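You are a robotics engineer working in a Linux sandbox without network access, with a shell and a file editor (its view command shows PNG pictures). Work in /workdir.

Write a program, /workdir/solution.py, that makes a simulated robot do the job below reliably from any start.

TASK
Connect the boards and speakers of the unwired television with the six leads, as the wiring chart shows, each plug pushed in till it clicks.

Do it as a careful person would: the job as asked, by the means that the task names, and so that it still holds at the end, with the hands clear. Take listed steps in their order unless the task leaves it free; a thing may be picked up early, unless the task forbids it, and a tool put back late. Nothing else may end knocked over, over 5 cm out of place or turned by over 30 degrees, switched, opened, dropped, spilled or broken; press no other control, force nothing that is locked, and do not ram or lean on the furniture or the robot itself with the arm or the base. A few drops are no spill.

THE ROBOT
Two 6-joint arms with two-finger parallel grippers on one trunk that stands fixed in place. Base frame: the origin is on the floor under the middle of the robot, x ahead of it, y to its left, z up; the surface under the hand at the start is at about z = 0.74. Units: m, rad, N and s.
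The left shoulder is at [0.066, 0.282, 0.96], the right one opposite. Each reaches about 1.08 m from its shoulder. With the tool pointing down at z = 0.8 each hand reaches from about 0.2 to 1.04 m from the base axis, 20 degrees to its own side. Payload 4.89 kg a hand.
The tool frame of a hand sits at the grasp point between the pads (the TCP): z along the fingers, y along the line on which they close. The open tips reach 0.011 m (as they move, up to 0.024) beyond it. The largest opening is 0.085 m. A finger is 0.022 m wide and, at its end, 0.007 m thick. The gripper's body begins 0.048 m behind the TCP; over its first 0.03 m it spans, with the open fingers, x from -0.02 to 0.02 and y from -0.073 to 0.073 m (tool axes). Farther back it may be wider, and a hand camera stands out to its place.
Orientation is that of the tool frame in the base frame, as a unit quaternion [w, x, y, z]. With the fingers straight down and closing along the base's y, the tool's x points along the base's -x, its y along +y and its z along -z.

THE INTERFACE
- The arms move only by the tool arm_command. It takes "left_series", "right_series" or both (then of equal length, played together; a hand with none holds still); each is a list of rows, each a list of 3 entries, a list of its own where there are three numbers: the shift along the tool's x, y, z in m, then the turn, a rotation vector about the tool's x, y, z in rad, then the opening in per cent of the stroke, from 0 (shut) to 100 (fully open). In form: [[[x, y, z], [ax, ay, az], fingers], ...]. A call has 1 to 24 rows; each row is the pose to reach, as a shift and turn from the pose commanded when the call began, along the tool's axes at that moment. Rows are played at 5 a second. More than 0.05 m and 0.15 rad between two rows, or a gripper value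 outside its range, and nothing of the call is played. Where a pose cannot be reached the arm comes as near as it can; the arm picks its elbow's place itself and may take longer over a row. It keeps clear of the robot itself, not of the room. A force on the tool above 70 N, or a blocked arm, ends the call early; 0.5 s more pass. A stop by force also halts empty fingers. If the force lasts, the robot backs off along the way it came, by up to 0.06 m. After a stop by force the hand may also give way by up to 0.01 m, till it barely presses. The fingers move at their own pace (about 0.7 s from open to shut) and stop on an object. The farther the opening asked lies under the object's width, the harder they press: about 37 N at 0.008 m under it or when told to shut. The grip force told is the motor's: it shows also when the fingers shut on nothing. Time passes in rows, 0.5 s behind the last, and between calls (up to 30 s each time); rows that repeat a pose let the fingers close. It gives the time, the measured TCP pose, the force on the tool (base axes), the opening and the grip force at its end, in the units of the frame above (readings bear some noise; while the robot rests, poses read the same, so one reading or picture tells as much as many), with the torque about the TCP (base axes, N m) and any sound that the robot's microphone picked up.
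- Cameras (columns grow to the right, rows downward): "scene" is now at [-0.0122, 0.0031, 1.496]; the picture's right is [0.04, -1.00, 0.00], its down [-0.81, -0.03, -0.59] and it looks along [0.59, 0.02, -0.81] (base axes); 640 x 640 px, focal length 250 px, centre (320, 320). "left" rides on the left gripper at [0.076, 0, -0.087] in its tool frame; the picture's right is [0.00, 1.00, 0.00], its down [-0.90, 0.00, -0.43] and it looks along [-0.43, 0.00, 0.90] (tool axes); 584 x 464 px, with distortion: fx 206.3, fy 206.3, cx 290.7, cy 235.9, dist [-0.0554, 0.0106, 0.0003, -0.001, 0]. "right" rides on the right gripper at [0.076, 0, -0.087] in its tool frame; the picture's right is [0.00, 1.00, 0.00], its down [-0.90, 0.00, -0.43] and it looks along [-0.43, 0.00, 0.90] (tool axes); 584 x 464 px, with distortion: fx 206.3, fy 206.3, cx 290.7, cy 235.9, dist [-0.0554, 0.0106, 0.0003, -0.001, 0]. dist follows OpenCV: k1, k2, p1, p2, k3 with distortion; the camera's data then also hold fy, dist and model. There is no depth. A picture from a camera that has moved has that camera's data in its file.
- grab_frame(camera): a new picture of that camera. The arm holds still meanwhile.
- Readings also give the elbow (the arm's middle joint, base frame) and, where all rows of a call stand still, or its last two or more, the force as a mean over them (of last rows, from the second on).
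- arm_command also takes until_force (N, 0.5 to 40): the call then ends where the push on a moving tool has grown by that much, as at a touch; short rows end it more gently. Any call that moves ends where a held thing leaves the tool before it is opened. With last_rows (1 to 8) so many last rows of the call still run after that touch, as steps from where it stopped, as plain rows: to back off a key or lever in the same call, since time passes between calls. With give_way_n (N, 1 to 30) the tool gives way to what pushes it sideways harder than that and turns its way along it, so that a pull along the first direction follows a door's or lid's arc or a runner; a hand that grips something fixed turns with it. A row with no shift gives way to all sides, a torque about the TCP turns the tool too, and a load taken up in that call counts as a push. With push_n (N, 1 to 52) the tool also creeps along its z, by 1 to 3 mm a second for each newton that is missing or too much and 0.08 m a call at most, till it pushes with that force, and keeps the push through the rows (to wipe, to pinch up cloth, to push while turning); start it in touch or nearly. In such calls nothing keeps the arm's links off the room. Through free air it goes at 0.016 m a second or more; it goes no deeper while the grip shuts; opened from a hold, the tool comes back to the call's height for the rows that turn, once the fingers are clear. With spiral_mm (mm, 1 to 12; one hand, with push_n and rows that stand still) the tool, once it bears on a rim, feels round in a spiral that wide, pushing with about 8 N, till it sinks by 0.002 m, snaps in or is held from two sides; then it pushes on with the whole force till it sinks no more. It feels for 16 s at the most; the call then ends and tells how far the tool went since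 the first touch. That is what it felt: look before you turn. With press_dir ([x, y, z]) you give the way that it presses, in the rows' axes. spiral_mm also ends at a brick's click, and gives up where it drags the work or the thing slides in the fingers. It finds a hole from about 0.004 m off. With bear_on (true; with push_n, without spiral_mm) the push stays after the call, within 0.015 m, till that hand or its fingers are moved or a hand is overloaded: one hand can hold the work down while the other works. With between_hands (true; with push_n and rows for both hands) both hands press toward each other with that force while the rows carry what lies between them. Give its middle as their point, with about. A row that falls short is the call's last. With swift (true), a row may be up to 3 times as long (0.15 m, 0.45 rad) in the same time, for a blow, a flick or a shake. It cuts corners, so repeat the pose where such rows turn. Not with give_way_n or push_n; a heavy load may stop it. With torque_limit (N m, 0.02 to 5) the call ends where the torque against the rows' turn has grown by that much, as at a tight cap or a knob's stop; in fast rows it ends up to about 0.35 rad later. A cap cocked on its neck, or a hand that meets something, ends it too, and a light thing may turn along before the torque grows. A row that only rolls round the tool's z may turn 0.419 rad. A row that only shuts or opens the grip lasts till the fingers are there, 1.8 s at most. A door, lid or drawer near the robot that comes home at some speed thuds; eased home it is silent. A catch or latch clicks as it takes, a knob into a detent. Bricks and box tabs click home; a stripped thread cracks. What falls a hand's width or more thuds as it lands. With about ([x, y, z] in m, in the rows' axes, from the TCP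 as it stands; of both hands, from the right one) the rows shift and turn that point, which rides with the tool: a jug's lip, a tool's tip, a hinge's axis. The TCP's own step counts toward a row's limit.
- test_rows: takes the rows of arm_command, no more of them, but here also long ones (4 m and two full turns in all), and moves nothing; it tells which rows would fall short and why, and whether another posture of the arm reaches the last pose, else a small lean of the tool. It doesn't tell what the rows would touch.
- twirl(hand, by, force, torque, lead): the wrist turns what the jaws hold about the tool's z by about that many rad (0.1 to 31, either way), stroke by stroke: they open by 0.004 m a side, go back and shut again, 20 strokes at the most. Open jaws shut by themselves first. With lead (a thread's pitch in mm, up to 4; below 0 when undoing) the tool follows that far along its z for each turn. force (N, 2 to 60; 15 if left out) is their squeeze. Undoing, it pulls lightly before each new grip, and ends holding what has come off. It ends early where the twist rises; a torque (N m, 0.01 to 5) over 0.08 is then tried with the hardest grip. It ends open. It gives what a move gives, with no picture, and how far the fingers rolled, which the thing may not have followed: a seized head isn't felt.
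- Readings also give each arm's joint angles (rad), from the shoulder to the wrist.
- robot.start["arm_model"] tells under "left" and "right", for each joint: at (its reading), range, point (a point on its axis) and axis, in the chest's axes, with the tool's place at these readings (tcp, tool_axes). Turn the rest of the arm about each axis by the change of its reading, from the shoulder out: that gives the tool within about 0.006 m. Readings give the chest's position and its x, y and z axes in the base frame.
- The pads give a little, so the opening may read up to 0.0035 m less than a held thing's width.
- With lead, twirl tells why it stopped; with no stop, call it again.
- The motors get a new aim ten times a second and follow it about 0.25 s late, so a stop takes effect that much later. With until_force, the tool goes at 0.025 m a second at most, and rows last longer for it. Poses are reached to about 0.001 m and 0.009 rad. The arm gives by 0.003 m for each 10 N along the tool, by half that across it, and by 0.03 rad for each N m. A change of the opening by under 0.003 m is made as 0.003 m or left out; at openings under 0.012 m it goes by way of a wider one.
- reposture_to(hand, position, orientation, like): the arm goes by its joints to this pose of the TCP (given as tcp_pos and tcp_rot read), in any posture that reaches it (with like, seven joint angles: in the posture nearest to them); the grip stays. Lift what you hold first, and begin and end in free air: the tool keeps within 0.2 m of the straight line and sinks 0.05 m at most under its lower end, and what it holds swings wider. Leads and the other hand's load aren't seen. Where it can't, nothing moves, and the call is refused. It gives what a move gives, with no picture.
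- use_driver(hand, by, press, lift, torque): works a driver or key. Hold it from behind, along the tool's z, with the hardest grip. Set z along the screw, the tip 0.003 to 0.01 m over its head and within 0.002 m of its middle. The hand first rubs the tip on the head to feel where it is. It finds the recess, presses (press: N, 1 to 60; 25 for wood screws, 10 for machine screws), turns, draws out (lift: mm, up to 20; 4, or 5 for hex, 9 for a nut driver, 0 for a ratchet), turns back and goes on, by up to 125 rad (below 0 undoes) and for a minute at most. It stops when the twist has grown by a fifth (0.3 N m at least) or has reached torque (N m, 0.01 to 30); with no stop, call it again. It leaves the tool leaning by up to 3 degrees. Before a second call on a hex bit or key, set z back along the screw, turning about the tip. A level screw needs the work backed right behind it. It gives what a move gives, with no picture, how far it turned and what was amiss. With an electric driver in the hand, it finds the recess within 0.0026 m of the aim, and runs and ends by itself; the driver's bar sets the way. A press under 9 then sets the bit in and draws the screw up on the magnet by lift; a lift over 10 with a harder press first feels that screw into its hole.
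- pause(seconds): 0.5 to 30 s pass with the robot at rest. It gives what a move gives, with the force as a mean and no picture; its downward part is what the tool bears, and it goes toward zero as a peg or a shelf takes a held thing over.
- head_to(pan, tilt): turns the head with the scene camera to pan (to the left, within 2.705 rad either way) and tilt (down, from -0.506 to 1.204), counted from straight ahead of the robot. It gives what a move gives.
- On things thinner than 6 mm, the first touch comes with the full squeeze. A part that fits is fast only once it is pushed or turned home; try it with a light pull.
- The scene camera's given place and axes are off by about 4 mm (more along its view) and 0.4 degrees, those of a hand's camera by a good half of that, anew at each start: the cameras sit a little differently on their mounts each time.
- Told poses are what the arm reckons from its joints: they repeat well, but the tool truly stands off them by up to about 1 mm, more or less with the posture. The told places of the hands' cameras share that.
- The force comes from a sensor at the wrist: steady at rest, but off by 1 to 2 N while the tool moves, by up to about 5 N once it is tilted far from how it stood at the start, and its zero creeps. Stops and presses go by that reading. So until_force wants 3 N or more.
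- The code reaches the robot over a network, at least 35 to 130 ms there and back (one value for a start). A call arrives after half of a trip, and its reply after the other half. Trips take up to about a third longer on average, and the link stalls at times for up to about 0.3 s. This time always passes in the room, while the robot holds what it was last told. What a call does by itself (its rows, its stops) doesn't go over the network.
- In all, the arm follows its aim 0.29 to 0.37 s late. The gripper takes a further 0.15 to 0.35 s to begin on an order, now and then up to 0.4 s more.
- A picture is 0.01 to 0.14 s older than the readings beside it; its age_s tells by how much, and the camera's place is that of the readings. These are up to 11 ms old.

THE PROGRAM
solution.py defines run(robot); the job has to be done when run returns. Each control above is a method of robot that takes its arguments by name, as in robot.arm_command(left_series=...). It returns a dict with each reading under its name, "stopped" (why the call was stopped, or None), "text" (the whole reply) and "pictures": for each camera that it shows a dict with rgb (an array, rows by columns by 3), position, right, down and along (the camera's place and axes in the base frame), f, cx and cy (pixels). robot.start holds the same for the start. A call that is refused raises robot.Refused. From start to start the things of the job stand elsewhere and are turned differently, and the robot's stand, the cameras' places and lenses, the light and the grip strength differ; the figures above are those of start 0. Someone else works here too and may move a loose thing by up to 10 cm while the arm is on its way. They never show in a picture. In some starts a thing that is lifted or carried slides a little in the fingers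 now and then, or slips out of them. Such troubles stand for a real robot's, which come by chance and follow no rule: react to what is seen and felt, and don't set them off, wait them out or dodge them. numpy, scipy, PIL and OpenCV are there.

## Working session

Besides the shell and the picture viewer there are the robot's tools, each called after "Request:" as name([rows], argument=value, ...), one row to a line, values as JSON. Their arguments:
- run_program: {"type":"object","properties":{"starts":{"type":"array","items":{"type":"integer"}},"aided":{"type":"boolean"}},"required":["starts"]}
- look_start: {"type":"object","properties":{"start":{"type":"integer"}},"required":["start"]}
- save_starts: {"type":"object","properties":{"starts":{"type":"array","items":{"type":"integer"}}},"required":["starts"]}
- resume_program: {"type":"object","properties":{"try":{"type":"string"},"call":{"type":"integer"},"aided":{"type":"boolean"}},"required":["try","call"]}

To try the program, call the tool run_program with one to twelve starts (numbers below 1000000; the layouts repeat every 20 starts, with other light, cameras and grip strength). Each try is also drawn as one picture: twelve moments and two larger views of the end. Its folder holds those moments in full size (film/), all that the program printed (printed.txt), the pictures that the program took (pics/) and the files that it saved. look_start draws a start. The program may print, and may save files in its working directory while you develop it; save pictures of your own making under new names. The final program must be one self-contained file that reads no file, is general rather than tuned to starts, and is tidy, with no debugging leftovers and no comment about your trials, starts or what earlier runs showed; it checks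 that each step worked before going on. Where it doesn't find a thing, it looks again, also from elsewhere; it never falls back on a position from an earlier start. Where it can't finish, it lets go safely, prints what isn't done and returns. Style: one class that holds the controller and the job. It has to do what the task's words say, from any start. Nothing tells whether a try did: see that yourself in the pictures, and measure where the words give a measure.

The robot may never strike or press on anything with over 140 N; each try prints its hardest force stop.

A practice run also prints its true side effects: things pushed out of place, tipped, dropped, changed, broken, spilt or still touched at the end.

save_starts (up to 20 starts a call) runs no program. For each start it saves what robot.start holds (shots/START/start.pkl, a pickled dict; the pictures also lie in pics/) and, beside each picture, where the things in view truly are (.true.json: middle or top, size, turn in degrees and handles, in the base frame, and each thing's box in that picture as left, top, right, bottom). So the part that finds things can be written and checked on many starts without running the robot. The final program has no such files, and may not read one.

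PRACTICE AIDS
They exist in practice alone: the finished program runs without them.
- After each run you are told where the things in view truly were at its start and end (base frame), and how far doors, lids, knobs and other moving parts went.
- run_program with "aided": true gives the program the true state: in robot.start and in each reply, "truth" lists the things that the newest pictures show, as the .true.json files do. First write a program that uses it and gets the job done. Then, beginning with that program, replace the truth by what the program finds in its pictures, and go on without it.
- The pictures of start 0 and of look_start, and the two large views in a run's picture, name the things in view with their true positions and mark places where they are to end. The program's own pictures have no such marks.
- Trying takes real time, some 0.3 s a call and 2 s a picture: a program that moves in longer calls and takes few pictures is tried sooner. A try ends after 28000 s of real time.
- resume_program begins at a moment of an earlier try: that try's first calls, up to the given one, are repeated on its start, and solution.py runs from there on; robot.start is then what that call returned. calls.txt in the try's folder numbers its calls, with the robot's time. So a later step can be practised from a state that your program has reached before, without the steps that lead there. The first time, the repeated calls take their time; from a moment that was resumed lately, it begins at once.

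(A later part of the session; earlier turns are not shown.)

View /workdir/v/a.png

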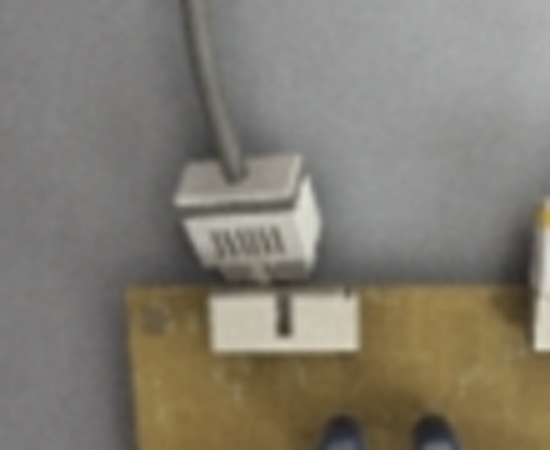

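Request:
run_program(starts=[0,5,7,11,15,18], aided=true)

```text
start 0: the program ran to its end; ended at 807 s after 455 calls; force stops 0; side effects: none; picture: runs/010_start0/film.png
truly, at the start (base frame, m): white lead middle [0.678, -0.199, 0.751]; white lead plug middle [0.584, -0.194, 0.752], turned -2.0 degrees; white lead plug middle [0.772, -0.203, 0.752], turned 176.0 degrees; red lead middle [0.64, 0.42, 0.751]; red lead plug middle [0.523, 0.42, 0.752], turned 0.0 degrees; red lead plug middle [0.757, 0.42, 0.752], turned -180.0 degrees; yellow lead middle [0.64, 0.48, 0.751]; yellow lead plug middle [0.536, 0.48, 0.752], turned 5.0 degrees; yellow lead plug middle [0.744, 0.48, 0.752], turned 175.0 degrees; grey lead middle [0.675, -0.258, 0.751]; grey lead plug middle [0.568, -0.253, 0.752], turned -5.0 degrees; grey lead plug middle [0.781, -0.264, 0.752], turned 179.0 degrees; blue lead middle [0.672, -0.313, 0.75]; blue lead plug middle [0.536, -0.307, 0.752], turned -9.0 degrees; blue lead plug middle [0.808, -0.32, 0.752], turned 176.0 degrees; green lead middle [0.64, 0.54, 0.751]
truly, at the end (base frame, m): white lead middle [0.73, 0.136, 0.773]; white lead plug middle [0.738, 0.059, 0.778], turned -83.0 degrees; red lead middle [0.678, 0.152, 0.774]; red lead plug middle [0.707, 0.251, 0.778], turned -1.0 degrees; red lead plug middle [0.693, 0.059, 0.778], turned -134.0 degrees; yellow lead middle [0.614, 0.236, 0.773]; yellow lead plug middle [0.659, 0.251, 0.778], turned -173.0 degrees; grey lead middle [0.622, 0.136, 0.773]; grey lead plug middle [0.535, 0.15, 0.778], turned 2.0 degrees; grey lead plug middle [0.653, 0.059, 0.778], turned -42.0 degrees; blue lead middle [0.62, 0.185, 0.769]; blue lead plug middle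 [0.616, 0.059, 0.778], turned 50.0 degrees; green lead middle [0.553, 0.102, 0.772]; green lead plug middle [0.581, 0.059, 0.778], turned 77.0 degrees; green lead plug middle [0.526, 0.059, 0.778], turned -126.0 degrees; yellow cloth middle [0.62, 0.734, 0.76], its own corners [[0.527, 0.803, 0.741], [0.562, 0.702, 0.741], [0.683, 0.639, 0.741], [0.613, 0.82, 0.758]], 22% lying open
 114.4 26.8|109.8 -0.0 0.0>))
175 c366 t649 L touch 1.26
176 c368 t652 L width 27.20
177 c369 t654 L width 27.20
178 c372 t662 L width 27.20
179 c373 t662 L held white p140 (0.21) <-0.1 0.2 0.0|0.0 -0.0 0.0>
180 c373 t662 L socket source board p140 (0.39) <-2.8 0.4 0.0|0.0 -0.0 0.0>
181 c375 t668 L roof <-3.2 0.0 6.9|-0.0 0.3 -0.2>
182 c376 t671 L front <-9.1 -0.4 0.0|-0.0 -0.1 0.3>
183 c377 t673 L push 4.50 [0.34 0.57 -0.05] [15.21 -2.75 -3.70] True
184 c382 t681 L candidates red p141 ((0.46 <-125.5 289.3 12.5|-179.1 -0.0 0.0>) (0.45 <-125.5 289.6 12.5|-179.5 -0.0 0.0>) (0.45 <-125.5 289.6 12.5|-179.3 -0.0 0.0>) (0.42 <-125.6 289.5 12.5|-178.8 -0.0 0.0>))
185 c384 t686 L plug red p142 ((0.43 <-125.4 289.5 11.7|-178.9 -0.0 0.0>))
186 c384 t686 L grasp (left 1 0)
187 c386 t690 L before grip red p143 ((0.44 <-125.4 289.5 11.7|-178.9 -0.0 0.0>))
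188 c386 t690 L plug red p143 ((0.44 <-125.4 289.4 11.4|-178.9 -0.0 0.0>))
189 c389 t699 L touch 0.99
190 c391 t702 L width 23.20
191 c392 t704 L width 23.20
192 c402 t710 L hang - - - - - - -
193 c403 t719 L width 22.80
194 c411 t719 L hang - - - - - - -
195 c413 t725 L lay -
196 c415 t727 L lay -
197 c417 t730 L lay -
198 c419 t732 L lay -
199 c421 t734 L lay -
200 c422 t736 L width 22.80
201 c423 t736 L held red p163 (0.25) <0.3 0.1 0.0|0.0 -0.0 0.0>
202 c423 t736 L socket power, supply outlet p163 (0.37) <1.3 -1.8 0.0|-0.0 -0.0 0.0>
203 c425 t742 L roof <-2.5 0.1 7.0|0.5 -0.2 0.2>
204 c426 t745 L front <-9.1 0.4 -0.5|-0.1 0.1 -0.2>
205 c427 t746 L push 4.50 [-0.10 -0.06 0.31] [11.39 1.74 0.70] True
206 c432 t754 L candidates red p164 ((0.46 <66.9 -115.7 37.5|-84.5 -0.0 0.0>) (0.44 <66.9 -115.7 37.5|-83.9 -0.0 0.0>) (0.11 <103.1 -72.8 37.5|-175.3 -0.0 0.0>) (0.08 <23.4 -46.6 37.5|-7.9 -0.0 0.0>))
207 c434 t759 L plug red p165 ((0.46 <67.1 -115.9 37.1|-84.3 -0.0 0.0>))
208 c434 t759 L grasp (left 1 0)
209 c437 t768 L before grip red p166 ((0.45 <67.1 -115.9 37.1|-84.3 -0.0 0.0>))
210 c437 t768 L plug red p166 ((0.43 <67.0 -115.8 34.8|-84.9 -0.0 0.0>))
211 c440 t777 L touch 2.87
212 c442 t780 L width 23.20
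213 c443 t781 L width 23.20
214 c445 t785 L width 23.20
215 c446 t785 L held red p167 (0.31) <1.8 0.1 0.0|0.0 -0.0 0.0>
216 c446 t785 L socket main SUPPLY p167 (0.47) <1.8 1.1 0.0|0.0 -0.0 0.0>
217 c448 t791 L roof <-2.5 -0.3 6.8|-0.1 0.2 0.3>
218 c449 t794 L front <-9.3 0.3 -0.5|-0.1 -0.4 -0.2>
219 c450 t796 L push 4.50 [0.21 -0.21 0.30] [12.19 2.34 -1.70] True
Not plugged: []
real 1813 s, 455 calls, 167 pictures

start 5: the program ran to its end; ended at 851 s after 481 calls; force stops 0; side effects: none; picture: runs/010_start5/film.png
truly, at the start (base frame, m): white lead middle [0.746, -0.155, 0.751]; white lead plug middle [0.652, -0.157, 0.752], turned 2.0 degrees; white lead plug middle [0.84, -0.152, 0.752], turned -179.0 degrees; red lead middle [0.74, 0.47, 0.751]; red lead plug middle [0.623, 0.47, 0.752], turned 0.0 degrees; red lead plug middle [0.856, 0.47, 0.752], turned -180.0 degrees; yellow lead middle [0.74, 0.53, 0.751]; yellow lead plug middle [0.636, 0.53, 0.752], turned 5.0 degrees; yellow lead plug middle [0.844, 0.53, 0.752], turned 175.0 degrees; grey lead middle [0.747, -0.215, 0.751]; grey lead plug middle [0.641, -0.218, 0.752], turned -1.0 degrees; grey lead plug middle [0.854, -0.212, 0.752], turned -177.0 degrees; blue lead middle [0.749, -0.27, 0.75]; blue lead plug middle [0.612, -0.274, 0.752], turned -4.0 degrees; blue lead plug middle [0.886, -0.266, 0.752], turned -179.0 degrees; green lead middle [0.74, 0.59, 0.751]
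truly, at the end (base frame, m): white lead middle [0.834, 0.17, 0.773]; white lead plug middle [0.838, 0.094, 0.778], turned -72.0 degrees; red lead middle [0.781, 0.185, 0.772]; red lead plug middle [0.794, 0.094, 0.778], turned -145.0 degrees; yellow lead middle [0.714, 0.272, 0.773]; grey lead middle [0.717, 0.158, 0.774]; grey lead plug middle [0.636, 0.185, 0.778], turned 39.0 degrees; grey lead plug middle [0.731, 0.076, 0.778], turned -101.0 degrees; blue lead middle [0.72, 0.221, 0.769]; blue lead plug middle [0.716, 0.095, 0.778], turned -103.0 degrees; green lead middle [0.653, 0.138, 0.772]; green lead plug middle [0.682, 0.094, 0.778], turned -73.0 degrees; green lead plug middle [0.626, 0.094, 0.778], turned 18.0 degrees; yellow cloth middle [0.72, 0.784, 0.76], its own corners [[0.627, 0.854, 0.741], [0.662, 0.752, 0.741], [0.782, 0.689, 0.741], [0.713, 0.87, 0.758]], 22% lying open
26.0|111.1 -0.0 0.0>))
187 c392 t694 L touch 1.13
188 c394 t696 L width 27.20
189 c395 t698 L width 27.20
190 c398 t706 L width 27.20
191 c399 t706 L held white p147 (0.22) <-0.3 -0.2 0.0|0.0 -0.0 0.0>
192 c399 t706 L socket source board p147 (0.24) <-3.2 0.1 0.0|-0.0 -0.0 0.0>
193 c401 t714 L roof <-3.4 0.0 5.9|0.1 -0.2 0.1>
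194 c402 t716 L front <-8.6 -0.5 -0.4|0.1 0.3 0.1>
195 c403 t718 L push 4.50 [0.94 0.73 0.04] [13.30 -2.00 -3.10] True
196 c408 t726 L candidates red p148 ((0.38 <-124.2 304.7 12.5|-178.9 -0.0 0.0>) (0.38 <-124.3 304.7 12.5|-178.2 -0.0 0.0>) (0.17 <-114.3 304.6 12.5|-2.7 -0.0 0.0>) (0.11 <-51.2 234.7 12.5|78.5 -0.0 0.0>))
197 c410 t730 L plug red p149 ((0.34 <-124.1 304.9 9.1|-180.0 -0.0 0.0>))
198 c410 t730 L grasp (left 1 0)
199 c412 t734 L before grip red p150 ((0.37 <-124.1 304.9 9.1|-180.0 -0.0 0.0>))
200 c412 t734 L plug red p150 ((0.35 <-124.3 305.1 10.9|-179.9 -0.0 0.0>))
201 c415 t743 L touch 0.61
202 c417 t746 L width 22.80
203 c418 t748 L width 22.80
204 c428 t754 L hang - - - - - - -
205 c429 t762 L width 23.20
206 c437 t762 L hang - - - - - - -
207 c439 t767 L lay -
208 c441 t770 L lay -
209 c443 t772 L lay -
210 c445 t774 L lay -
211 c447 t777 L lay -
212 c448 t778 L width 23.20
213 c449 t778 L held red p170 (0.21) <1.0 0.2 0.0|0.0 -0.0 0.0>
214 c449 t778 L socket power, supply outlet p170 (0.36) <2.1 -2.7 0.0|0.0 -0.0 0.0>
215 c451 t785 L roof <-2.4 -0.0 6.1|-0.0 -0.1 -0.1>
216 c452 t788 L front <-8.9 0.3 -0.4|-0.0 -0.1 -0.1>
217 c453 t789 L push 4.50 [-0.05 0.01 0.36] [9.20 0.40 0.10] True
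218 c458 t797 L candidates red p171 ((0.38 <64.7 -115.8 37.5|-86.1 -0.0 0.0>) (0.38 <64.6 -115.7 37.5|-86.0 -0.0 0.0>) (0.14 <101.6 -73.2 37.5|-175.2 -0.0 0.0>) (0.13 <58.5 -115.9 37.5|-89.6 -0.0 0.0>))
219 c460 t802 L plug red p172 ((0.41 <64.9 -115.8 34.6|-84.2 -0.0 0.0>))
220 c460 t802 L grasp (left 1 0)
221 c463 t811 L before grip red p173 ((0.38 <64.9 -115.8 34.6|-84.2 -0.0 0.0>))
222 c463 t811 L plug red p173 ((0.37 <65.1 -115.8 34.6|-85.5 -0.0 0.0>))
223 c466 t820 L touch 2.06
224 c468 t822 L width 22.80
225 c469 t824 L width 22.80
226 c471 t828 L width 22.80
227 c472 t828 L held red p174 (0.22) <1.2 -0.1 0.0|0.0 -0.0 0.0>
228 c472 t828 L socket main SUPPLY p174 (0.37) <2.4 0.5 0.0|0.0 -0.0 0.0>
229 c474 t835 L roof <-2.8 0.3 5.7|-0.0 -0.2 0.5>
230 c475 t838 L front <-9.1 0.2 -0.2|-0.0 -0.2 0.0>
231 c476 t839 L push 4.50 [-0.50 -0.20 0.22] [11.50 3.10 -1.00] True
Not plugged: ['main KEYS']
real 1940 s, 481 calls, 174 pictures

start 7: the program ran to its end; ended at 798 s after 470 calls; force stops 0; side effects: none; picture: runs/010_start7/film.png
truly, at the start (base frame, m): white lead middle [0.688, -0.243, 0.751]; white lead plug middle [0.593, -0.245, 0.752], turned 1.0 degrees; white lead plug middle [0.782, -0.242, 0.752], turned 180.0 degrees; red lead middle [0.69, 0.37, 0.751]; red lead plug middle [0.573, 0.37, 0.752], turned 0.0 degrees; red lead plug middle [0.807, 0.37, 0.752], turned -180.0 degrees; yellow lead middle [0.69, 0.43, 0.751]; yellow lead plug middle [0.586, 0.43, 0.752], turned 5.0 degrees; yellow lead plug middle [0.794, 0.43, 0.752], turned 175.0 degrees; grey lead middle [0.689, -0.303, 0.751]; grey lead plug middle [0.582, -0.305, 0.752], turned -1.0 degrees; grey lead plug middle [0.795, -0.301, 0.752], turned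 -178.0 degrees; blue lead middle [0.689, -0.358, 0.75]; blue lead plug middle [0.553, -0.36, 0.752], turned -5.0 degrees; blue lead plug middle [0.826, -0.356, 0.752], turned -180.0 degrees; green lead middle [0.69, 0.49, 0.751]
truly, at the end (base frame, m): white lead middle [0.768, 0.085, 0.772]; white lead plug middle [0.788, 0.009, 0.778], turned -10.0 degrees; white lead plug middle [0.808, 0.12, 0.778], turned 0.0 degrees; red lead middle [0.771, 0.1, 0.778]; red lead plug middle [0.758, 0.201, 0.778], turned -131.0 degrees; red lead plug middle [0.744, 0.009, 0.778], turned -114.0 degrees; yellow lead middle [0.664, 0.186, 0.773]; yellow lead plug middle [0.71, 0.201, 0.778], turned -174.0 degrees; grey lead middle [0.672, 0.086, 0.773]; grey lead plug middle [0.586, 0.1, 0.778], turned 39.0 degrees; grey lead plug middle [0.703, 0.009, 0.778], turned 63.0 degrees; blue lead middle [0.67, 0.135, 0.769]; blue lead plug middle [0.666, 0.009, 0.778], turned 90.0 degrees; green lead middle [0.604, 0.052, 0.772]; green lead plug middle [0.632, 0.009, 0.778], turned -150.0 degrees; green lead plug middle [0.576, 0.009, 0.778], turned 61.0 degrees

180 c383 t649 L width 27.20
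181 c386 t657 L width 27.20
182 c387 t657 L held white p143 (0.12) <1.9 0.0 0.0|0.0 -0.0 0.0>
183 c387 t657 L socket source board p143 (0.37) <-0.5 1.1 0.0|0.0 -0.0 0.0>
184 c389 t663 L roof <-2.8 -0.0 7.0|-0.1 -0.1 -0.3>
185 c390 t666 L front <-8.4 0.2 0.1|-0.1 -0.1 0.2>
186 c391 t667 L push 4.50 [0.36 -0.16 -0.18] [14.41 -2.27 -5.00] True
187 c396 t674 L candidates red p144 ((0.34 <-126.6 289.4 12.5|-179.1 -0.0 0.0>) (0.33 <-126.5 289.7 12.5|-178.6 -0.0 0.0>) (0.12 <-117.5 290.0 12.5|6.3 -0.0 0.0>) (0.11 <-52.0 232.7 12.5|89.7 -0.0 0.0>))
188 c398 t680 L plug red p145 ((0.37 <-126.6 289.5 10.4|-179.1 -0.0 0.0>))
189 c398 t680 L grasp (left 1 0)
190 c401 t688 L before grip red p146 ((0.38 <-126.6 289.5 10.4|-179.1 -0.0 0.0>))
191 c401 t688 L plug red p146 ((0.38 <-126.6 289.6 9.5|-179.9 -0.0 0.0>))
192 c404 t696 L touch 3.09
193 c406 t698 L width 22.70
194 c407 t700 L width 22.70
195 c417 t706 L hang -103,-1,-187 -103,-1,-187 -103,-1,-187 -103,-1,-187 -103,-1,-187 -103,-1,-187 -103,-1,-187
196 c418 t714 L width 23.20
197 c426 t714 L hang - - - - - - -
198 c428 t719 L lay -
199 c430 t721 L lay -
200 c432 t724 L lay -
201 c434 t726 L lay 70,-127,39
202 c436 t728 L lay 69,-122,38
203 c437 t730 L width 23.20
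204 c438 t730 L held red p166 (0.23) <2.0 0.0 0.0|0.0 -0.0 0.0>
205 c438 t730 L socket power, supply outlet p166 (0.34) <0.4 0.1 0.0|0.0 -0.0 0.0>
206 c440 t735 L roof <-2.7 -0.4 7.4|-0.3 -0.1 -0.2>
207 c441 t738 L front <-8.8 0.4 -0.2|0.3 -0.1 0.2>
208 c442 t739 L push 4.50 [0.34 -0.09 0.27] [9.40 0.82 1.50] True
209 c447 t747 L candidates red p167 ((0.40 <68.7 -116.4 37.5|-86.3 -0.0 0.0>) (0.39 <68.6 -116.5 37.5|-87.1 -0.0 0.0>) (0.11 <102.9 -73.0 37.5|-170.7 -0.0 0.0>) (0.08 <22.7 -50.1 37.5|-5.3 -0.0 0.0>))
210 c449 t751 L plug red p168 ((0.33 <68.4 -116.6 36.1|-86.3 -0.0 0.0>))
211 c449 t751 L grasp (left 1 0)
212 c452 t760 L before grip red p169 ((0.37 <68.4 -116.6 36.1|-86.3 -0.0 0.0>))
213 c452 t760 L plug red p169 ((0.33 <68.4 -116.4 35.4|-87.2 -0.0 0.0>))
214 c455 t768 L touch 2.87
215 c457 t770 L width 22.70
216 c458 t772 L width 22.70
217 c460 t776 L width 22.70
218 c461 t776 L held red p170 (0.29) <1.8 0.1 0.0|0.0 -0.0 0.0>
219 c461 t776 L socket main SUPPLY p170 (0.40) <1.6 0.8 0.0|0.0 -0.0 0.0>
220 c463 t782 L roof <-2.8 0.3 6.8|-0.3 0.4 0.1>
221 c464 t785 L front <-9.1 0.2 0.0|0.2 -0.2 -0.3>
222 c465 t786 L push 4.50 [0.18 -0.32 0.14] [10.90 1.92 -3.00] True
Not plugged: []
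real 1826 s, 470 calls, 170 pictures

start 11: the program ran to its end; ended at 786 s after 457 calls; force stops 0; side effects: none; picture: runs/010_start11/film.png
truly, at the start (base frame, m): white lead middle [0.63, -0.249, 0.751]; white lead plug middle [0.536, -0.253, 0.752], turned 2.0 degrees; white lead plug middle [0.724, -0.246, 0.752], turned -179.0 degrees; red lead middle [0.64, 0.37, 0.751]; red lead plug middle [0.523, 0.37, 0.752], turned 0.0 degrees; red lead plug middle [0.757, 0.37, 0.752], turned -180.0 degrees; yellow lead middle [0.64, 0.43, 0.751]; yellow lead plug middle [0.536, 0.43, 0.752], turned 5.0 degrees; yellow lead plug middle [0.744, 0.43, 0.752], turned 175.0 degrees; grey lead middle [0.632, -0.309, 0.751]; grey lead plug middle [0.525, -0.313, 0.752], turned 0.0 degrees; grey lead plug middle [0.738, -0.306, 0.752], turned -176.0 degrees; blue lead middle [0.634, -0.364, 0.75]; blue lead plug middle [0.497, -0.369, 0.752], turned -4.0 degrees; blue lead plug middle [0.77, -0.36, 0.752], turned -179.0 degrees; green lead middle [0.64, 0.49, 0.751]
truly, at the end (base frame, m): white lead middle [0.718, 0.084, 0.772]; white lead plug middle [0.738, 0.009, 0.778], turned -85.0 degrees; red lead middle [0.721, 0.1, 0.777]; red lead plug middle [0.694, 0.009, 0.778], turned 8.0 degrees; yellow lead middle [0.615, 0.186, 0.773]; grey lead middle [0.622, 0.086, 0.773]; grey lead plug middle [0.536, 0.1, 0.778], turned 20.0 degrees; grey lead plug middle [0.653, 0.009, 0.778], turned 12.0 degrees; blue lead middle [0.62, 0.135, 0.769]; blue lead plug middle [0.616, 0.009, 0.778], turned -3.0 degrees; green lead middle [0.554, 0.052, 0.772]; green lead plug middle [0.582, 0.009, 0.778], turned 73.0 degrees; green lead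 plug middle [0.526, 0.009, 0.778], turned 133.0 degrees; yellow cloth middle [0.62, 0.684, 0.76], its own corners [[0.527, 0.753, 0.741], [0.562, 0.652, 0.741], [0.683, 0.589, 0.741], [0.613, 0.77, 0.758]], 22% lying open
7 c370 t631 L width 26.90
178 c373 t639 L width 27.30
179 c374 t639 L held white p140 (0.25) <0.9 0.2 0.0|0.0 -0.0 0.0>
180 c374 t639 L socket source board p140 (0.31) <-0.4 0.7 0.0|0.0 -0.0 0.0>
181 c376 t645 L roof <-2.7 0.6 6.6|0.1 -0.0 0.1>
182 c377 t648 L front <-8.3 0.5 -0.0|0.1 -0.0 0.0>
183 c378 t649 L push 4.50 [-0.09 -0.36 0.16] [14.60 -1.14 -5.60] True
184 c383 t657 L candidates red p141 ((0.47 <-125.6 290.9 12.5|-179.7 -0.0 0.0>) (0.46 <-125.7 291.0 12.5|179.3 -0.0 0.0>) (0.45 <-125.7 290.9 12.5|-179.5 -0.0 0.0>) (0.42 <-125.9 291.4 12.5|177.8 -0.0 0.0>))
185 c385 t663 L plug red p142 ((0.43 <-125.6 291.0 11.6|-178.8 -0.0 0.0>))
186 c385 t663 L grasp (left 1 0)
187 c388 t671 L before grip red p143 ((0.45 <-125.6 291.0 11.6|-178.8 -0.0 0.0>))
188 c388 t671 L plug red p143 ((0.43 <-125.5 290.9 10.9|-179.3 -0.0 0.0>))
189 c391 t679 L touch 1.34
190 c393 t682 L width 23.00
191 c394 t684 L width 23.00
192 c404 t690 L hang -108,1,-185 -108,1,-185 -108,1,-185 -108,1,-185 -108,1,-185 -108,1,-185 -108,1,-185
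193 c405 t698 L width 22.60
194 c413 t698 L hang - - - - - - -
195 c415 t703 L lay -
196 c417 t705 L lay -
197 c419 t708 L lay -
198 c421 t710 L lay 70,-129,39
199 c423 t712 L lay 70,-124,38
200 c424 t714 L width 22.60
201 c425 t714 L held red p163 (0.25) <-0.0 -0.0 0.0|0.0 -0.0 0.0>
202 c425 t714 L socket power, supply outlet p163 (0.49) <0.8 -0.1 0.0|0.0 -0.0 0.0>
203 c427 t720 L roof <-3.3 -0.7 6.9|0.2 0.2 -0.1>
204 c428 t723 L front <-9.2 0.6 -0.2|0.2 -0.2 -0.1>
205 c429 t724 L push 4.50 [-0.06 -0.53 0.06] [14.41 1.96 1.30] True
206 c434 t732 L candidates red p164 ((0.47 <68.4 -116.5 37.5|-85.3 -0.0 0.0>) (0.47 <68.4 -116.6 37.5|-85.5 -0.0 0.0>) (0.11 <101.4 -73.4 37.5|-176.7 -0.0 0.0>) (0.09 <31.4 -165.1 37.5|91.7 -0.0 0.0>))
207 c436 t737 L plug red p165 ((0.43 <68.2 -116.6 36.2|-85.6 -0.0 0.0>))
208 c436 t737 L grasp (left 1 0)
209 c439 t746 L before grip red p166 ((0.41 <68.2 -116.6 36.2|-85.6 -0.0 0.0>))
210 c439 t746 L plug red p166 ((0.41 <68.4 -116.6 35.3|-86.2 -0.0 0.0>))
211 c442 t755 L touch 2.46
212 c444 t758 L width 22.60
213 c445 t760 L width 22.60
214 c447 t764 L width 22.60
215 c448 t764 L held red p167 (0.30) <1.2 -0.0 0.0|0.0 -0.0 0.0>
216 c448 t764 L socket main SUPPLY p167 (0.41) <1.5 0.4 0.0|0.0 -0.0 0.0>
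217 c450 t770 L roof <-2.7 0.5 6.8|0.3 -0.1 0.1>
218 c451 t772 L front <-9.0 -0.1 -0.2|-0.2 -0.1 0.1>
219 c452 t774 L push 4.50 [0.38 -0.23 0.14] [10.60 1.17 -3.00] True
Not plugged: []
real 1840 s, 457 calls, 167 pictures

start 15: the program ran to its end; ended at 835 s after 473 calls; force stops 0; side effects: none; picture: runs/010_start15/film.png
truly, at the start (base frame, m): white lead middle [0.724, -0.244, 0.751]; white lead plug middle [0.629, -0.247, 0.752], turned 2.0 degrees; white lead plug middle [0.818, -0.242, 0.752], turned -179.0 degrees; red lead middle [0.74, 0.37, 0.751]; red lead plug middle [0.623, 0.37, 0.752], turned 0.0 degrees; red lead plug middle [0.857, 0.37, 0.752], turned -180.0 degrees; yellow lead middle [0.74, 0.43, 0.751]; yellow lead plug middle [0.636, 0.43, 0.752], turned 5.0 degrees; yellow lead plug middle [0.844, 0.43, 0.752], turned 175.0 degrees; grey lead middle [0.725, -0.304, 0.751]; grey lead plug middle [0.619, -0.307, 0.752], turned -1.0 degrees; grey lead plug middle [0.832, -0.301, 0.752], turned -177.0 degrees; blue lead middle [0.727, -0.359, 0.75]; blue lead plug middle [0.59, -0.363, 0.752], turned -4.0 degrees; blue lead plug middle [0.863, -0.356, 0.752], turned -179.0 degrees; green lead middle [0.74, 0.49, 0.751]
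truly, at the end (base frame, m): white lead middle [0.819, 0.086, 0.775]; white lead plug middle [0.838, 0.009, 0.778], turned -104.0 degrees; white lead plug middle [0.858, 0.12, 0.778], turned -151.0 degrees; red lead middle [0.823, 0.102, 0.781]; red lead plug middle [0.808, 0.2, 0.778], turned -152.0 degrees; red lead plug middle [0.794, 0.008, 0.778], turned 83.0 degrees; yellow lead middle [0.714, 0.186, 0.773]; yellow lead plug middle [0.688, 0.266, 0.778], turned -28.0 degrees; grey lead middle [0.741, 0.087, 0.77]; grey lead plug middle [0.636, 0.099, 0.778], turned -173.0 degrees; grey lead plug middle [0.845, 0.064, 0.768], turned -21.0 degrees; blue lead middle [0.719, 0.135, 0.769]; blue lead plug middle [0.716, 0.008, 0.778], turned -100.0 degrees; green lead middle [0.653, 0.052, 0.772]; green lead plug middle [0.682, 0.008, 0.778], turned -176.0 degrees; green lead plug middle [0.626, 0.008, 0.778], turned 133.0 degrees
0.17) <-0.4 0.1 0.0|0.0 -0.0 0.0>
179 c390 t687 L socket source board p145 (0.35) <-0.7 -0.4 0.0|0.0 -0.0 0.0>
180 c392 t693 L roof <-3.0 -0.4 6.1|-0.0 0.1 -0.0>
181 c393 t696 L front <-8.9 0.6 -0.1|-0.0 0.1 -0.0>
182 c394 t697 L push 4.50 [-0.33 -0.12 -0.05] [15.81 -3.34 -2.60] True
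183 c399 t705 L candidates red p146 ((0.36 <-127.3 289.8 12.5|-179.2 -0.0 0.0>) (0.32 <-127.4 289.9 12.5|178.9 -0.0 0.0>) (0.15 <-117.5 290.0 12.5|2.4 -0.0 0.0>) (0.06 <-122.9 281.2 12.5|67.6 -0.0 0.0>))
184 c401 t710 L plug red p147 ((0.36 <-127.3 289.7 9.5|179.7 -0.0 0.0>))
185 c401 t710 L grasp (left 1 0)
186 c404 t717 L before grip red p148 ((0.38 <-127.3 289.7 9.5|179.7 -0.0 0.0>))
187 c404 t717 L plug red p148 ((0.37 <-127.5 289.9 10.9|179.9 -0.0 0.0>))
188 c407 t726 L touch 0.82
189 c409 t729 L width 22.70
190 c410 t731 L width 22.70
191 c420 t737 L hang -100,-1,-187 -100,-1,-187 -100,-1,-187 -101,-1,-187 -101,-1,-187 -101,-1,-187 -101,-1,-187
192 c421 t745 L width 23.00
193 c429 t745 L hang -89,-6,-190 -90,-6,-190 -91,-6,-189 -91,-5,-189 -100,-3,-187 -100,-3,-187 -100,-3,-187
194 c431 t750 L lay 71,-133,62
195 c433 t752 L lay 71,-113,44
196 c435 t754 L lay 71,-128,43
197 c437 t757 L lay 71,-128,39
198 c439 t759 L lay 71,-122,38
199 c440 t760 L width 22.70
200 c441 t760 L held red p168 (0.19) <0.5 -0.2 0.0|0.0 -0.0 0.0>
201 c441 t760 L socket power, supply outlet p168 (0.33) <0.9 0.4 0.0|-0.0 -0.0 0.0>
202 c443 t767 L roof <-3.1 0.2 6.0|0.5 -0.1 0.1>
203 c444 t770 L front <-8.8 -0.5 -0.1|0.0 -0.1 0.1>
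204 c445 t771 L push 4.50 [-0.18 -0.06 0.30] [11.39 1.84 -1.00] True
205 c450 t779 L candidates red p169 ((0.42 <69.7 -117.5 37.5|-84.5 -0.0 0.0>) (0.40 <69.5 -117.5 37.5|-85.1 -0.0 0.0>) (0.22 <68.3 -107.6 37.5|97.0 -0.0 0.0>) (0.18 <68.3 -107.5 37.5|96.5 -0.0 0.0>))
206 c452 t785 L plug red p170 ((0.38 <69.5 -117.6 35.9|-84.8 -0.0 0.0>))
207 c452 t785 L grasp (left 1 0)
208 c455 t795 L before grip red p171 ((0.38 <69.5 -117.6 35.9|-84.8 -0.0 0.0>))
209 c455 t795 L plug red p171 ((0.38 <69.5 -117.6 36.8|-85.1 -0.0 0.0>))
210 c460 t807 L width 22.70
211 c461 t809 L width 22.70
212 c463 t813 L width 22.70
213 c464 t813 L held red p172 (0.21) <0.0 -0.2 0.0|0.0 -0.0 0.0>
214 c464 t813 L socket main SUPPLY p172 (0.38) <2.1 0.6 0.0|-0.0 -0.0 0.0>
215 c466 t819 L roof <-2.5 -0.2 6.3|-0.4 -0.1 0.1>
216 c467 t821 L front <-10.0 0.2 0.4|0.0 -0.0 0.0>
217 c468 t823 L push 4.50 [-2.36 -0.05 0.39] [19.28 5.97 -3.90] True
Not plugged: ['main KEYS']
real 1857 s, 473 calls, 172 pictures

start 18: the program ran to its end; ended at 846 s after 472 calls; force stops 0; side effects: none; picture: runs/010_start18/film.png
truly, at the start (base frame, m): white lead middle [0.75, -0.296, 0.751]; white lead plug middle [0.656, -0.302, 0.752], turned 4.0 degrees; white lead plug middle [0.844, -0.291, 0.752], turned -178.0 degrees; red lead middle [0.74, 0.32, 0.751]; red lead plug middle [0.623, 0.32, 0.752], turned 0.0 degrees; red lead plug middle [0.856, 0.32, 0.752], turned -180.0 degrees; yellow lead middle [0.74, 0.38, 0.751]; yellow lead plug middle [0.636, 0.38, 0.752], turned 5.0 degrees; yellow lead plug middle [0.844, 0.38, 0.752], turned 175.0 degrees; grey lead middle [0.753, -0.356, 0.751]; grey lead plug middle [0.647, -0.362, 0.752], turned 1.0 degrees; grey lead plug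 middle [0.86, -0.35, 0.752], turned -175.0 degrees; blue lead middle [0.757, -0.411, 0.75]; blue lead plug middle [0.62, -0.419, 0.752], turned -3.0 degrees; blue lead plug middle [0.893, -0.403, 0.752], turned -178.0 degrees; green lead middle [0.74, 0.44, 0.751]
truly, at the end (base frame, m): white lead middle [0.818, 0.035, 0.773]; white lead plug middle [0.838, -0.041, 0.778], turned -114.0 degrees; white lead plug middle [0.858, 0.07, 0.778], turned -30.0 degrees; red lead middle [0.821, 0.05, 0.778]; red lead plug middle [0.808, 0.151, 0.778], turned -90.0 degrees; red lead plug middle [0.794, -0.041, 0.778], turned -26.0 degrees; yellow lead middle [0.714, 0.136, 0.773]; yellow lead plug middle [0.688, 0.216, 0.778], turned -113.0 degrees; grey lead middle [0.722, 0.036, 0.773]; grey lead plug middle [0.636, 0.05, 0.778], turned 20.0 degrees; grey lead plug middle [0.753, -0.041, 0.778], turned 69.0 degrees; blue lead middle [0.72, 0.085, 0.769]; blue lead plug middle [0.716, -0.041, 0.778], turned -91.0 degrees; green lead middle [0.654, 0.002, 0.772]; green lead plug middle [0.682, -0.041, 0.778], turned 61.0 degrees; green lead plug middle [0.626, -0.041, 0.778], turned 4.0 degrees
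.24) <1.5 0.0 0.0|0.0 -0.0 0.0>
180 c388 t697 L socket source board p140 (0.41) <-0.4 1.4 0.0|-0.0 -0.0 0.0>
181 c390 t703 L roof <-2.8 0.1 6.6|-0.1 0.0 0.2>
182 c391 t706 L front <-8.9 0.1 0.0|-0.1 -0.1 -0.3>
183 c392 t707 L push 4.50 [0.43 -0.48 0.58] [12.11 -2.47 -3.30] True
184 c397 t715 L candidates red p141 ((0.36 <-126.3 289.6 12.5|-179.8 -0.0 0.0>) (0.35 <-126.5 289.6 12.5|179.1 -0.0 0.0>) (0.12 <-51.5 232.9 12.5|91.6 -0.0 0.0>) (0.10 <-56.1 232.9 12.5|88.7 -0.0 0.0>))
185 c399 t720 L plug red p142 ((0.40 <-126.2 289.4 11.4|179.8 2.6 2.5>))
186 c399 t720 L grasp (left 1 0)
187 c402 t729 L before grip red p143 ((0.39 <-126.2 289.4 11.4|179.8 2.6 2.5>))
188 c402 t729 L plug red p143 ((0.39 <-126.3 289.1 9.2|179.8 -0.0 0.0>))
189 c405 t736 L touch 2.97
190 c407 t739 L width 22.80
191 c408 t741 L width 22.80
192 c418 t747 L hang -106,-1,-185 -106,-1,-185 -106,-1,-185 -106,-1,-185 -106,-1,-185 -106,-1,-185 -106,-1,-185
193 c419 t755 L width 23.20
194 c427 t755 L hang -77,-3,-193 -78,-3,-193 -79,-3,-193 -80,-3,-193 -96,-2,-189 -96,-2,-189 -96,-2,-189
195 c429 t760 L lay 59,-130,60
196 c431 t762 L lay 65,-115,44
197 c433 t765 L lay 66,-128,43
198 c435 t767 L lay 66,-127,39
199 c437 t770 L lay 66,-123,38
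200 c438 t771 L width 23.20
201 c439 t771 L held red p163 (0.27) <1.8 -0.0 0.0|0.0 -0.0 0.0>
202 c439 t771 L socket power, supply outlet p163 (0.43) <0.5 -0.2 0.0|-0.0 -0.0 0.0>
203 c441 t777 L roof <-2.4 0.9 6.9|0.1 0.0 0.2>
204 c442 t780 L front <-8.9 -0.5 -0.1|0.1 0.0 0.2>
205 c443 t781 L push 4.50 [0.47 0.07 0.17] [11.10 -1.17 -3.40] True
206 c448 t789 L candidates red p164 ((0.48 <65.8 -116.6 37.5|-87.1 -0.0 0.0>) (0.46 <65.9 -116.6 37.5|-87.1 -0.0 0.0>) (0.14 <103.2 -72.5 37.5|-180.0 -0.0 0.0>) (0.07 <66.3 -120.3 37.5|91.8 -0.0 0.0>))
207 c450 t794 L plug red p165 ((0.46 <65.8 -116.7 36.0|-87.6 -0.0 0.0>))
208 c450 t794 L grasp (left 1 0)
209 c453 t805 L before grip red p166 ((0.43 <65.8 -116.7 36.0|-87.6 -0.0 0.0>))
210 c453 t805 L plug red p166 ((0.43 <65.6 -116.6 35.2|-87.4 -0.0 0.0>))
211 c456 t814 L touch 2.63
212 c458 t817 L width 23.20
213 c459 t818 L width 23.20
214 c461 t822 L width 23.20
215 c462 t822 L held red p167 (0.31) <1.0 0.1 0.0|0.0 -0.0 0.0>
216 c462 t822 L socket main SUPPLY p167 (0.44) <1.7 0.5 0.0|-0.0 -0.0 0.0>
217 c464 t829 L roof <-3.0 0.2 6.5|0.2 -0.2 0.0>
218 c465 t832 L front <-9.3 0.3 -0.3|0.2 -0.0 0.0>
219 c466 t833 L push 4.50 [-0.11 0.25 0.20] [9.09 2.62 -1.60] True
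Not plugged: []
real 1884 s, 472 calls, 167 pictures
```

```bash
cd /workdir; cat mk.sh; wc -l src/*.py; cat src/a_head.py; cat src/c_arm.py
```

```text
#!/bin/bash
cd /workdir; cat src/a_head.py src/b_vision.py src/c_arm.py src/d_job.py src/z_dev.py > solution.py; [ -n "$1" ] && echo "$1" >> solution.py; python3 -c "import solution"
   67 src/a_head.py
  248 src/b_vision.py
   68 src/c_arm.py
  389 src/d_job.py
   71 src/z_dev.py
  843 total
"""Wires the television: six leads, twelve plugs, each pushed home till it clicks.

Plugs, sockets, the set and the fingers are modelled as coloured boxes and found by
comparing the colour steps across their edges with the pictures. Poses are 4x4 matrices
in metres. A plug's frame sits in the front face of its body, x along the nose and z
through the crimps; it equals the frame of its socket when the plug is home.
"""
from functools import lru_cache
from types import SimpleNamespace

import cv2
import numpy as np
from scipy.spatial.transform import Rotation

MM = 0.001
DEG = np.pi / 180

# Heights over the table (mm) of the surfaces on which a plug can lie, and of the socket axes.
MAT, CHASSIS, BOARD, SOCKET_AXIS = 8, 23, 33, 37.7
TABLE_Z = 0.74
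TRAVEL_Z = TABLE_Z + 0.115
HANDS = ("left", "right")
STROKE = 0.085

# Socket mouths in the set's frame: x, y (mm) and the heading (degrees) in which a plug enters.
SOCKETS = {
    "source board": (117, 40, 0),
    "main PANEL": (92, -75, -90),
    "main SUPPLY": (48, -75, -90),
    "main KEYS": (7, -75, -90),
    "main LEFT": (-30, -75, -90),
    "main RIGHT": (-64, -75, -90),
    "right speaker": (-120, -75, -90),
    "key board": (-114, 20, 180),
    "left speaker": (-98, 135, 180),
    "LED board": (-58, 190, 90),
    "power, LED outlet": (14, 125, 90),
    "power, supply outlet": (62, 125, 90),
}

# The wiring chart, in the order of work; sizes and places in mm in the set's frame. A lead is
# first looked for beside the set at y = `beside`. While its first socket is plugged, the free
# plug lies at `rest`. It then swings round to the second socket, to the left if `swing` is 1.
LEADS = {
    "blue": SimpleNamespace(width=11, length=254, beside=-440, rest=(97, -25), swing=-1,
                            sockets=("left speaker", "main LEFT")),
    "yellow": SimpleNamespace(width=15, length=190, beside=350, rest=(-62, -15), swing=1,
                              sockets=("LED board", "power, LED outlet")),
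    "green": SimpleNamespace(width=11, length=150, beside=410, rest=(-78, 88), swing=1,
                             sockets=("main RIGHT", "right speaker")),
    "grey": SimpleNamespace(width=19, length=195, beside=-390, rest=(88, -12), swing=-1,
                            sockets=("key board", "main KEYS")),
    "white": SimpleNamespace(width=27, length=170, beside=-330, rest=(50, 95), swing=-1,
                             sockets=("main PANEL", "source board")),
    "red": SimpleNamespace(width=23, length=216, beside=290, rest=(68, -112), swing=-1,
                           sockets=("power, supply outlet", "main SUPPLY")),
}

COLOURS = {
    "plastic": (205, 198, 192), "crimps": (140, 135, 132), "socket": (205, 195, 180), "slot": (85, 78, 68),
    "red": (160, 48, 45), "yellow": (180, 145, 40), "green": (45, 120, 62), "blue": (40, 58, 135),
    "grey": (105, 105, 103), "white": (200, 198, 194), "steel": (165, 162, 172), "board": (70, 115, 68),
    "paper board": (145, 115, 65), "pale board": (160, 155, 152), "black": (38, 38, 40),
    "pad": (30, 30, 31), "finger": (70, 70, 72),
}
TEXTURED = ("crimps", "slot", "board", "paper board")
HUE_GAIN = 1.5


def posture(hand, tool):
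    """Pan, wrist roll and spare reach of an arm whose tool has this pose."""
    out = 1 if hand == "left" else -1
    wrist = tool[:3, 3] - 0.242 * tool[:3, 2] - (0.06, 0.42 * out, 0.96)
    pan = np.arctan2(wrist[1], wrist[0]) + out * np.arcsin(0.134 / max(np.hypot(*wrist[:2]), 0.134))
    ahead = np.array([np.cos(pan), np.sin(pan), 0])
    link = np.cross(tool[:3, 2], (-ahead[1], ahead[0], 0))
    link /= np.linalg.norm(link)
    joint = wrist - 0.1 * link
    return pan, np.arctan2(-link @ tool[:3, 1], -link @ tool[:3, 0]), 0.81 - np.hypot(joint @ ahead, joint[2])


def within_reach(hand, tool):
    """The pose, drawn toward the arm's base as far as need be."""
    for _ in range(6):
        pan, _, spare = posture(hand, tool)
        tool = shifted(tool, min(spare, 0) * np.array([np.cos(pan), np.sin(pan), 0]))
    return tool


def heading(tool):
    return np.arctan2(tool[0, 1], -tool[1, 1])


def wrist_turn(hand, start, end):
    """The turn about the vertical between two tool poses that keeps the wrist off its stops."""
    (pan0, roll0, _), (pan1, roll1, _) = posture(hand, start), posture(hand, end)
    rough = pan1 - pan0 + roll1 - roll0
    return rough + wrap(heading(end) - heading(start) - rough)


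def grasp(width, side, lean):
    """The tool's pose in the frame of a plug that it holds.

    The camera is over the nose (side 1) or over the cable (-1), and a positive lean puts the
    wrist behind the plug. The fingers stay clear of the ground and of the socket.
    """
    sin, cos = np.sin(lean), np.cos(lean)
    behind = min(22 * cos, 9.2 * cos / sin) - 11 * cos if lean > 0 else 11 * cos - 9.2 * sin / cos
    tips = np.array([-2.4 - behind, 0, 11 * abs(sin) - 3.7]) * MM
    tool = frame(pitch=-lean) @ frame(yaw=np.pi * (side < 0), roll=np.pi)
    return shifted(tool, tips - fingertip(width * MM) * tool[:3, 2])


def path(hand, start, end, step=0.04, eased=False):
    """Tool poses along a straight line, at most `step` apart; eased, it starts and ends gently."""
    turn = wrist_turn(hand, start, end)
    tilt = Rotation.from_matrix(start[:3, :3].T @ (frame(yaw=-turn) @ end)[:3, :3]).as_rotvec()
    rows = max(distance(start, end) / step, (abs(turn) + np.linalg.norm(tilt)) / min(0.13, 6 * step + 0.02))
    count = int(max(1.6 * rows, 12) if eased else rows) + 1
    shares = np.arange(1, count + 1) / count
    poses = []
    for share in (1 - np.cos(np.pi * shares)) / 2 if eased else shares:
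        pose = frame(start[:3, 3] + share * (end - start)[:3, 3], share * turn)
        pose[:3, :3] = pose[:3, :3] @ start[:3, :3] @ Rotation.from_rotvec(share * tilt).as_matrix()
        poses.append(within_reach(hand, pose))
    return poses


def at_height(pose, height):
    return shifted(pose, (0, 0, height - pose[2, 3]))


def offset(pose, x=0.0, y=0.0, z=0.0):
    """The pose shifted along its own axes by so many mm."""
    return pose @ frame(np.array([x, y, z]) * MM)
```

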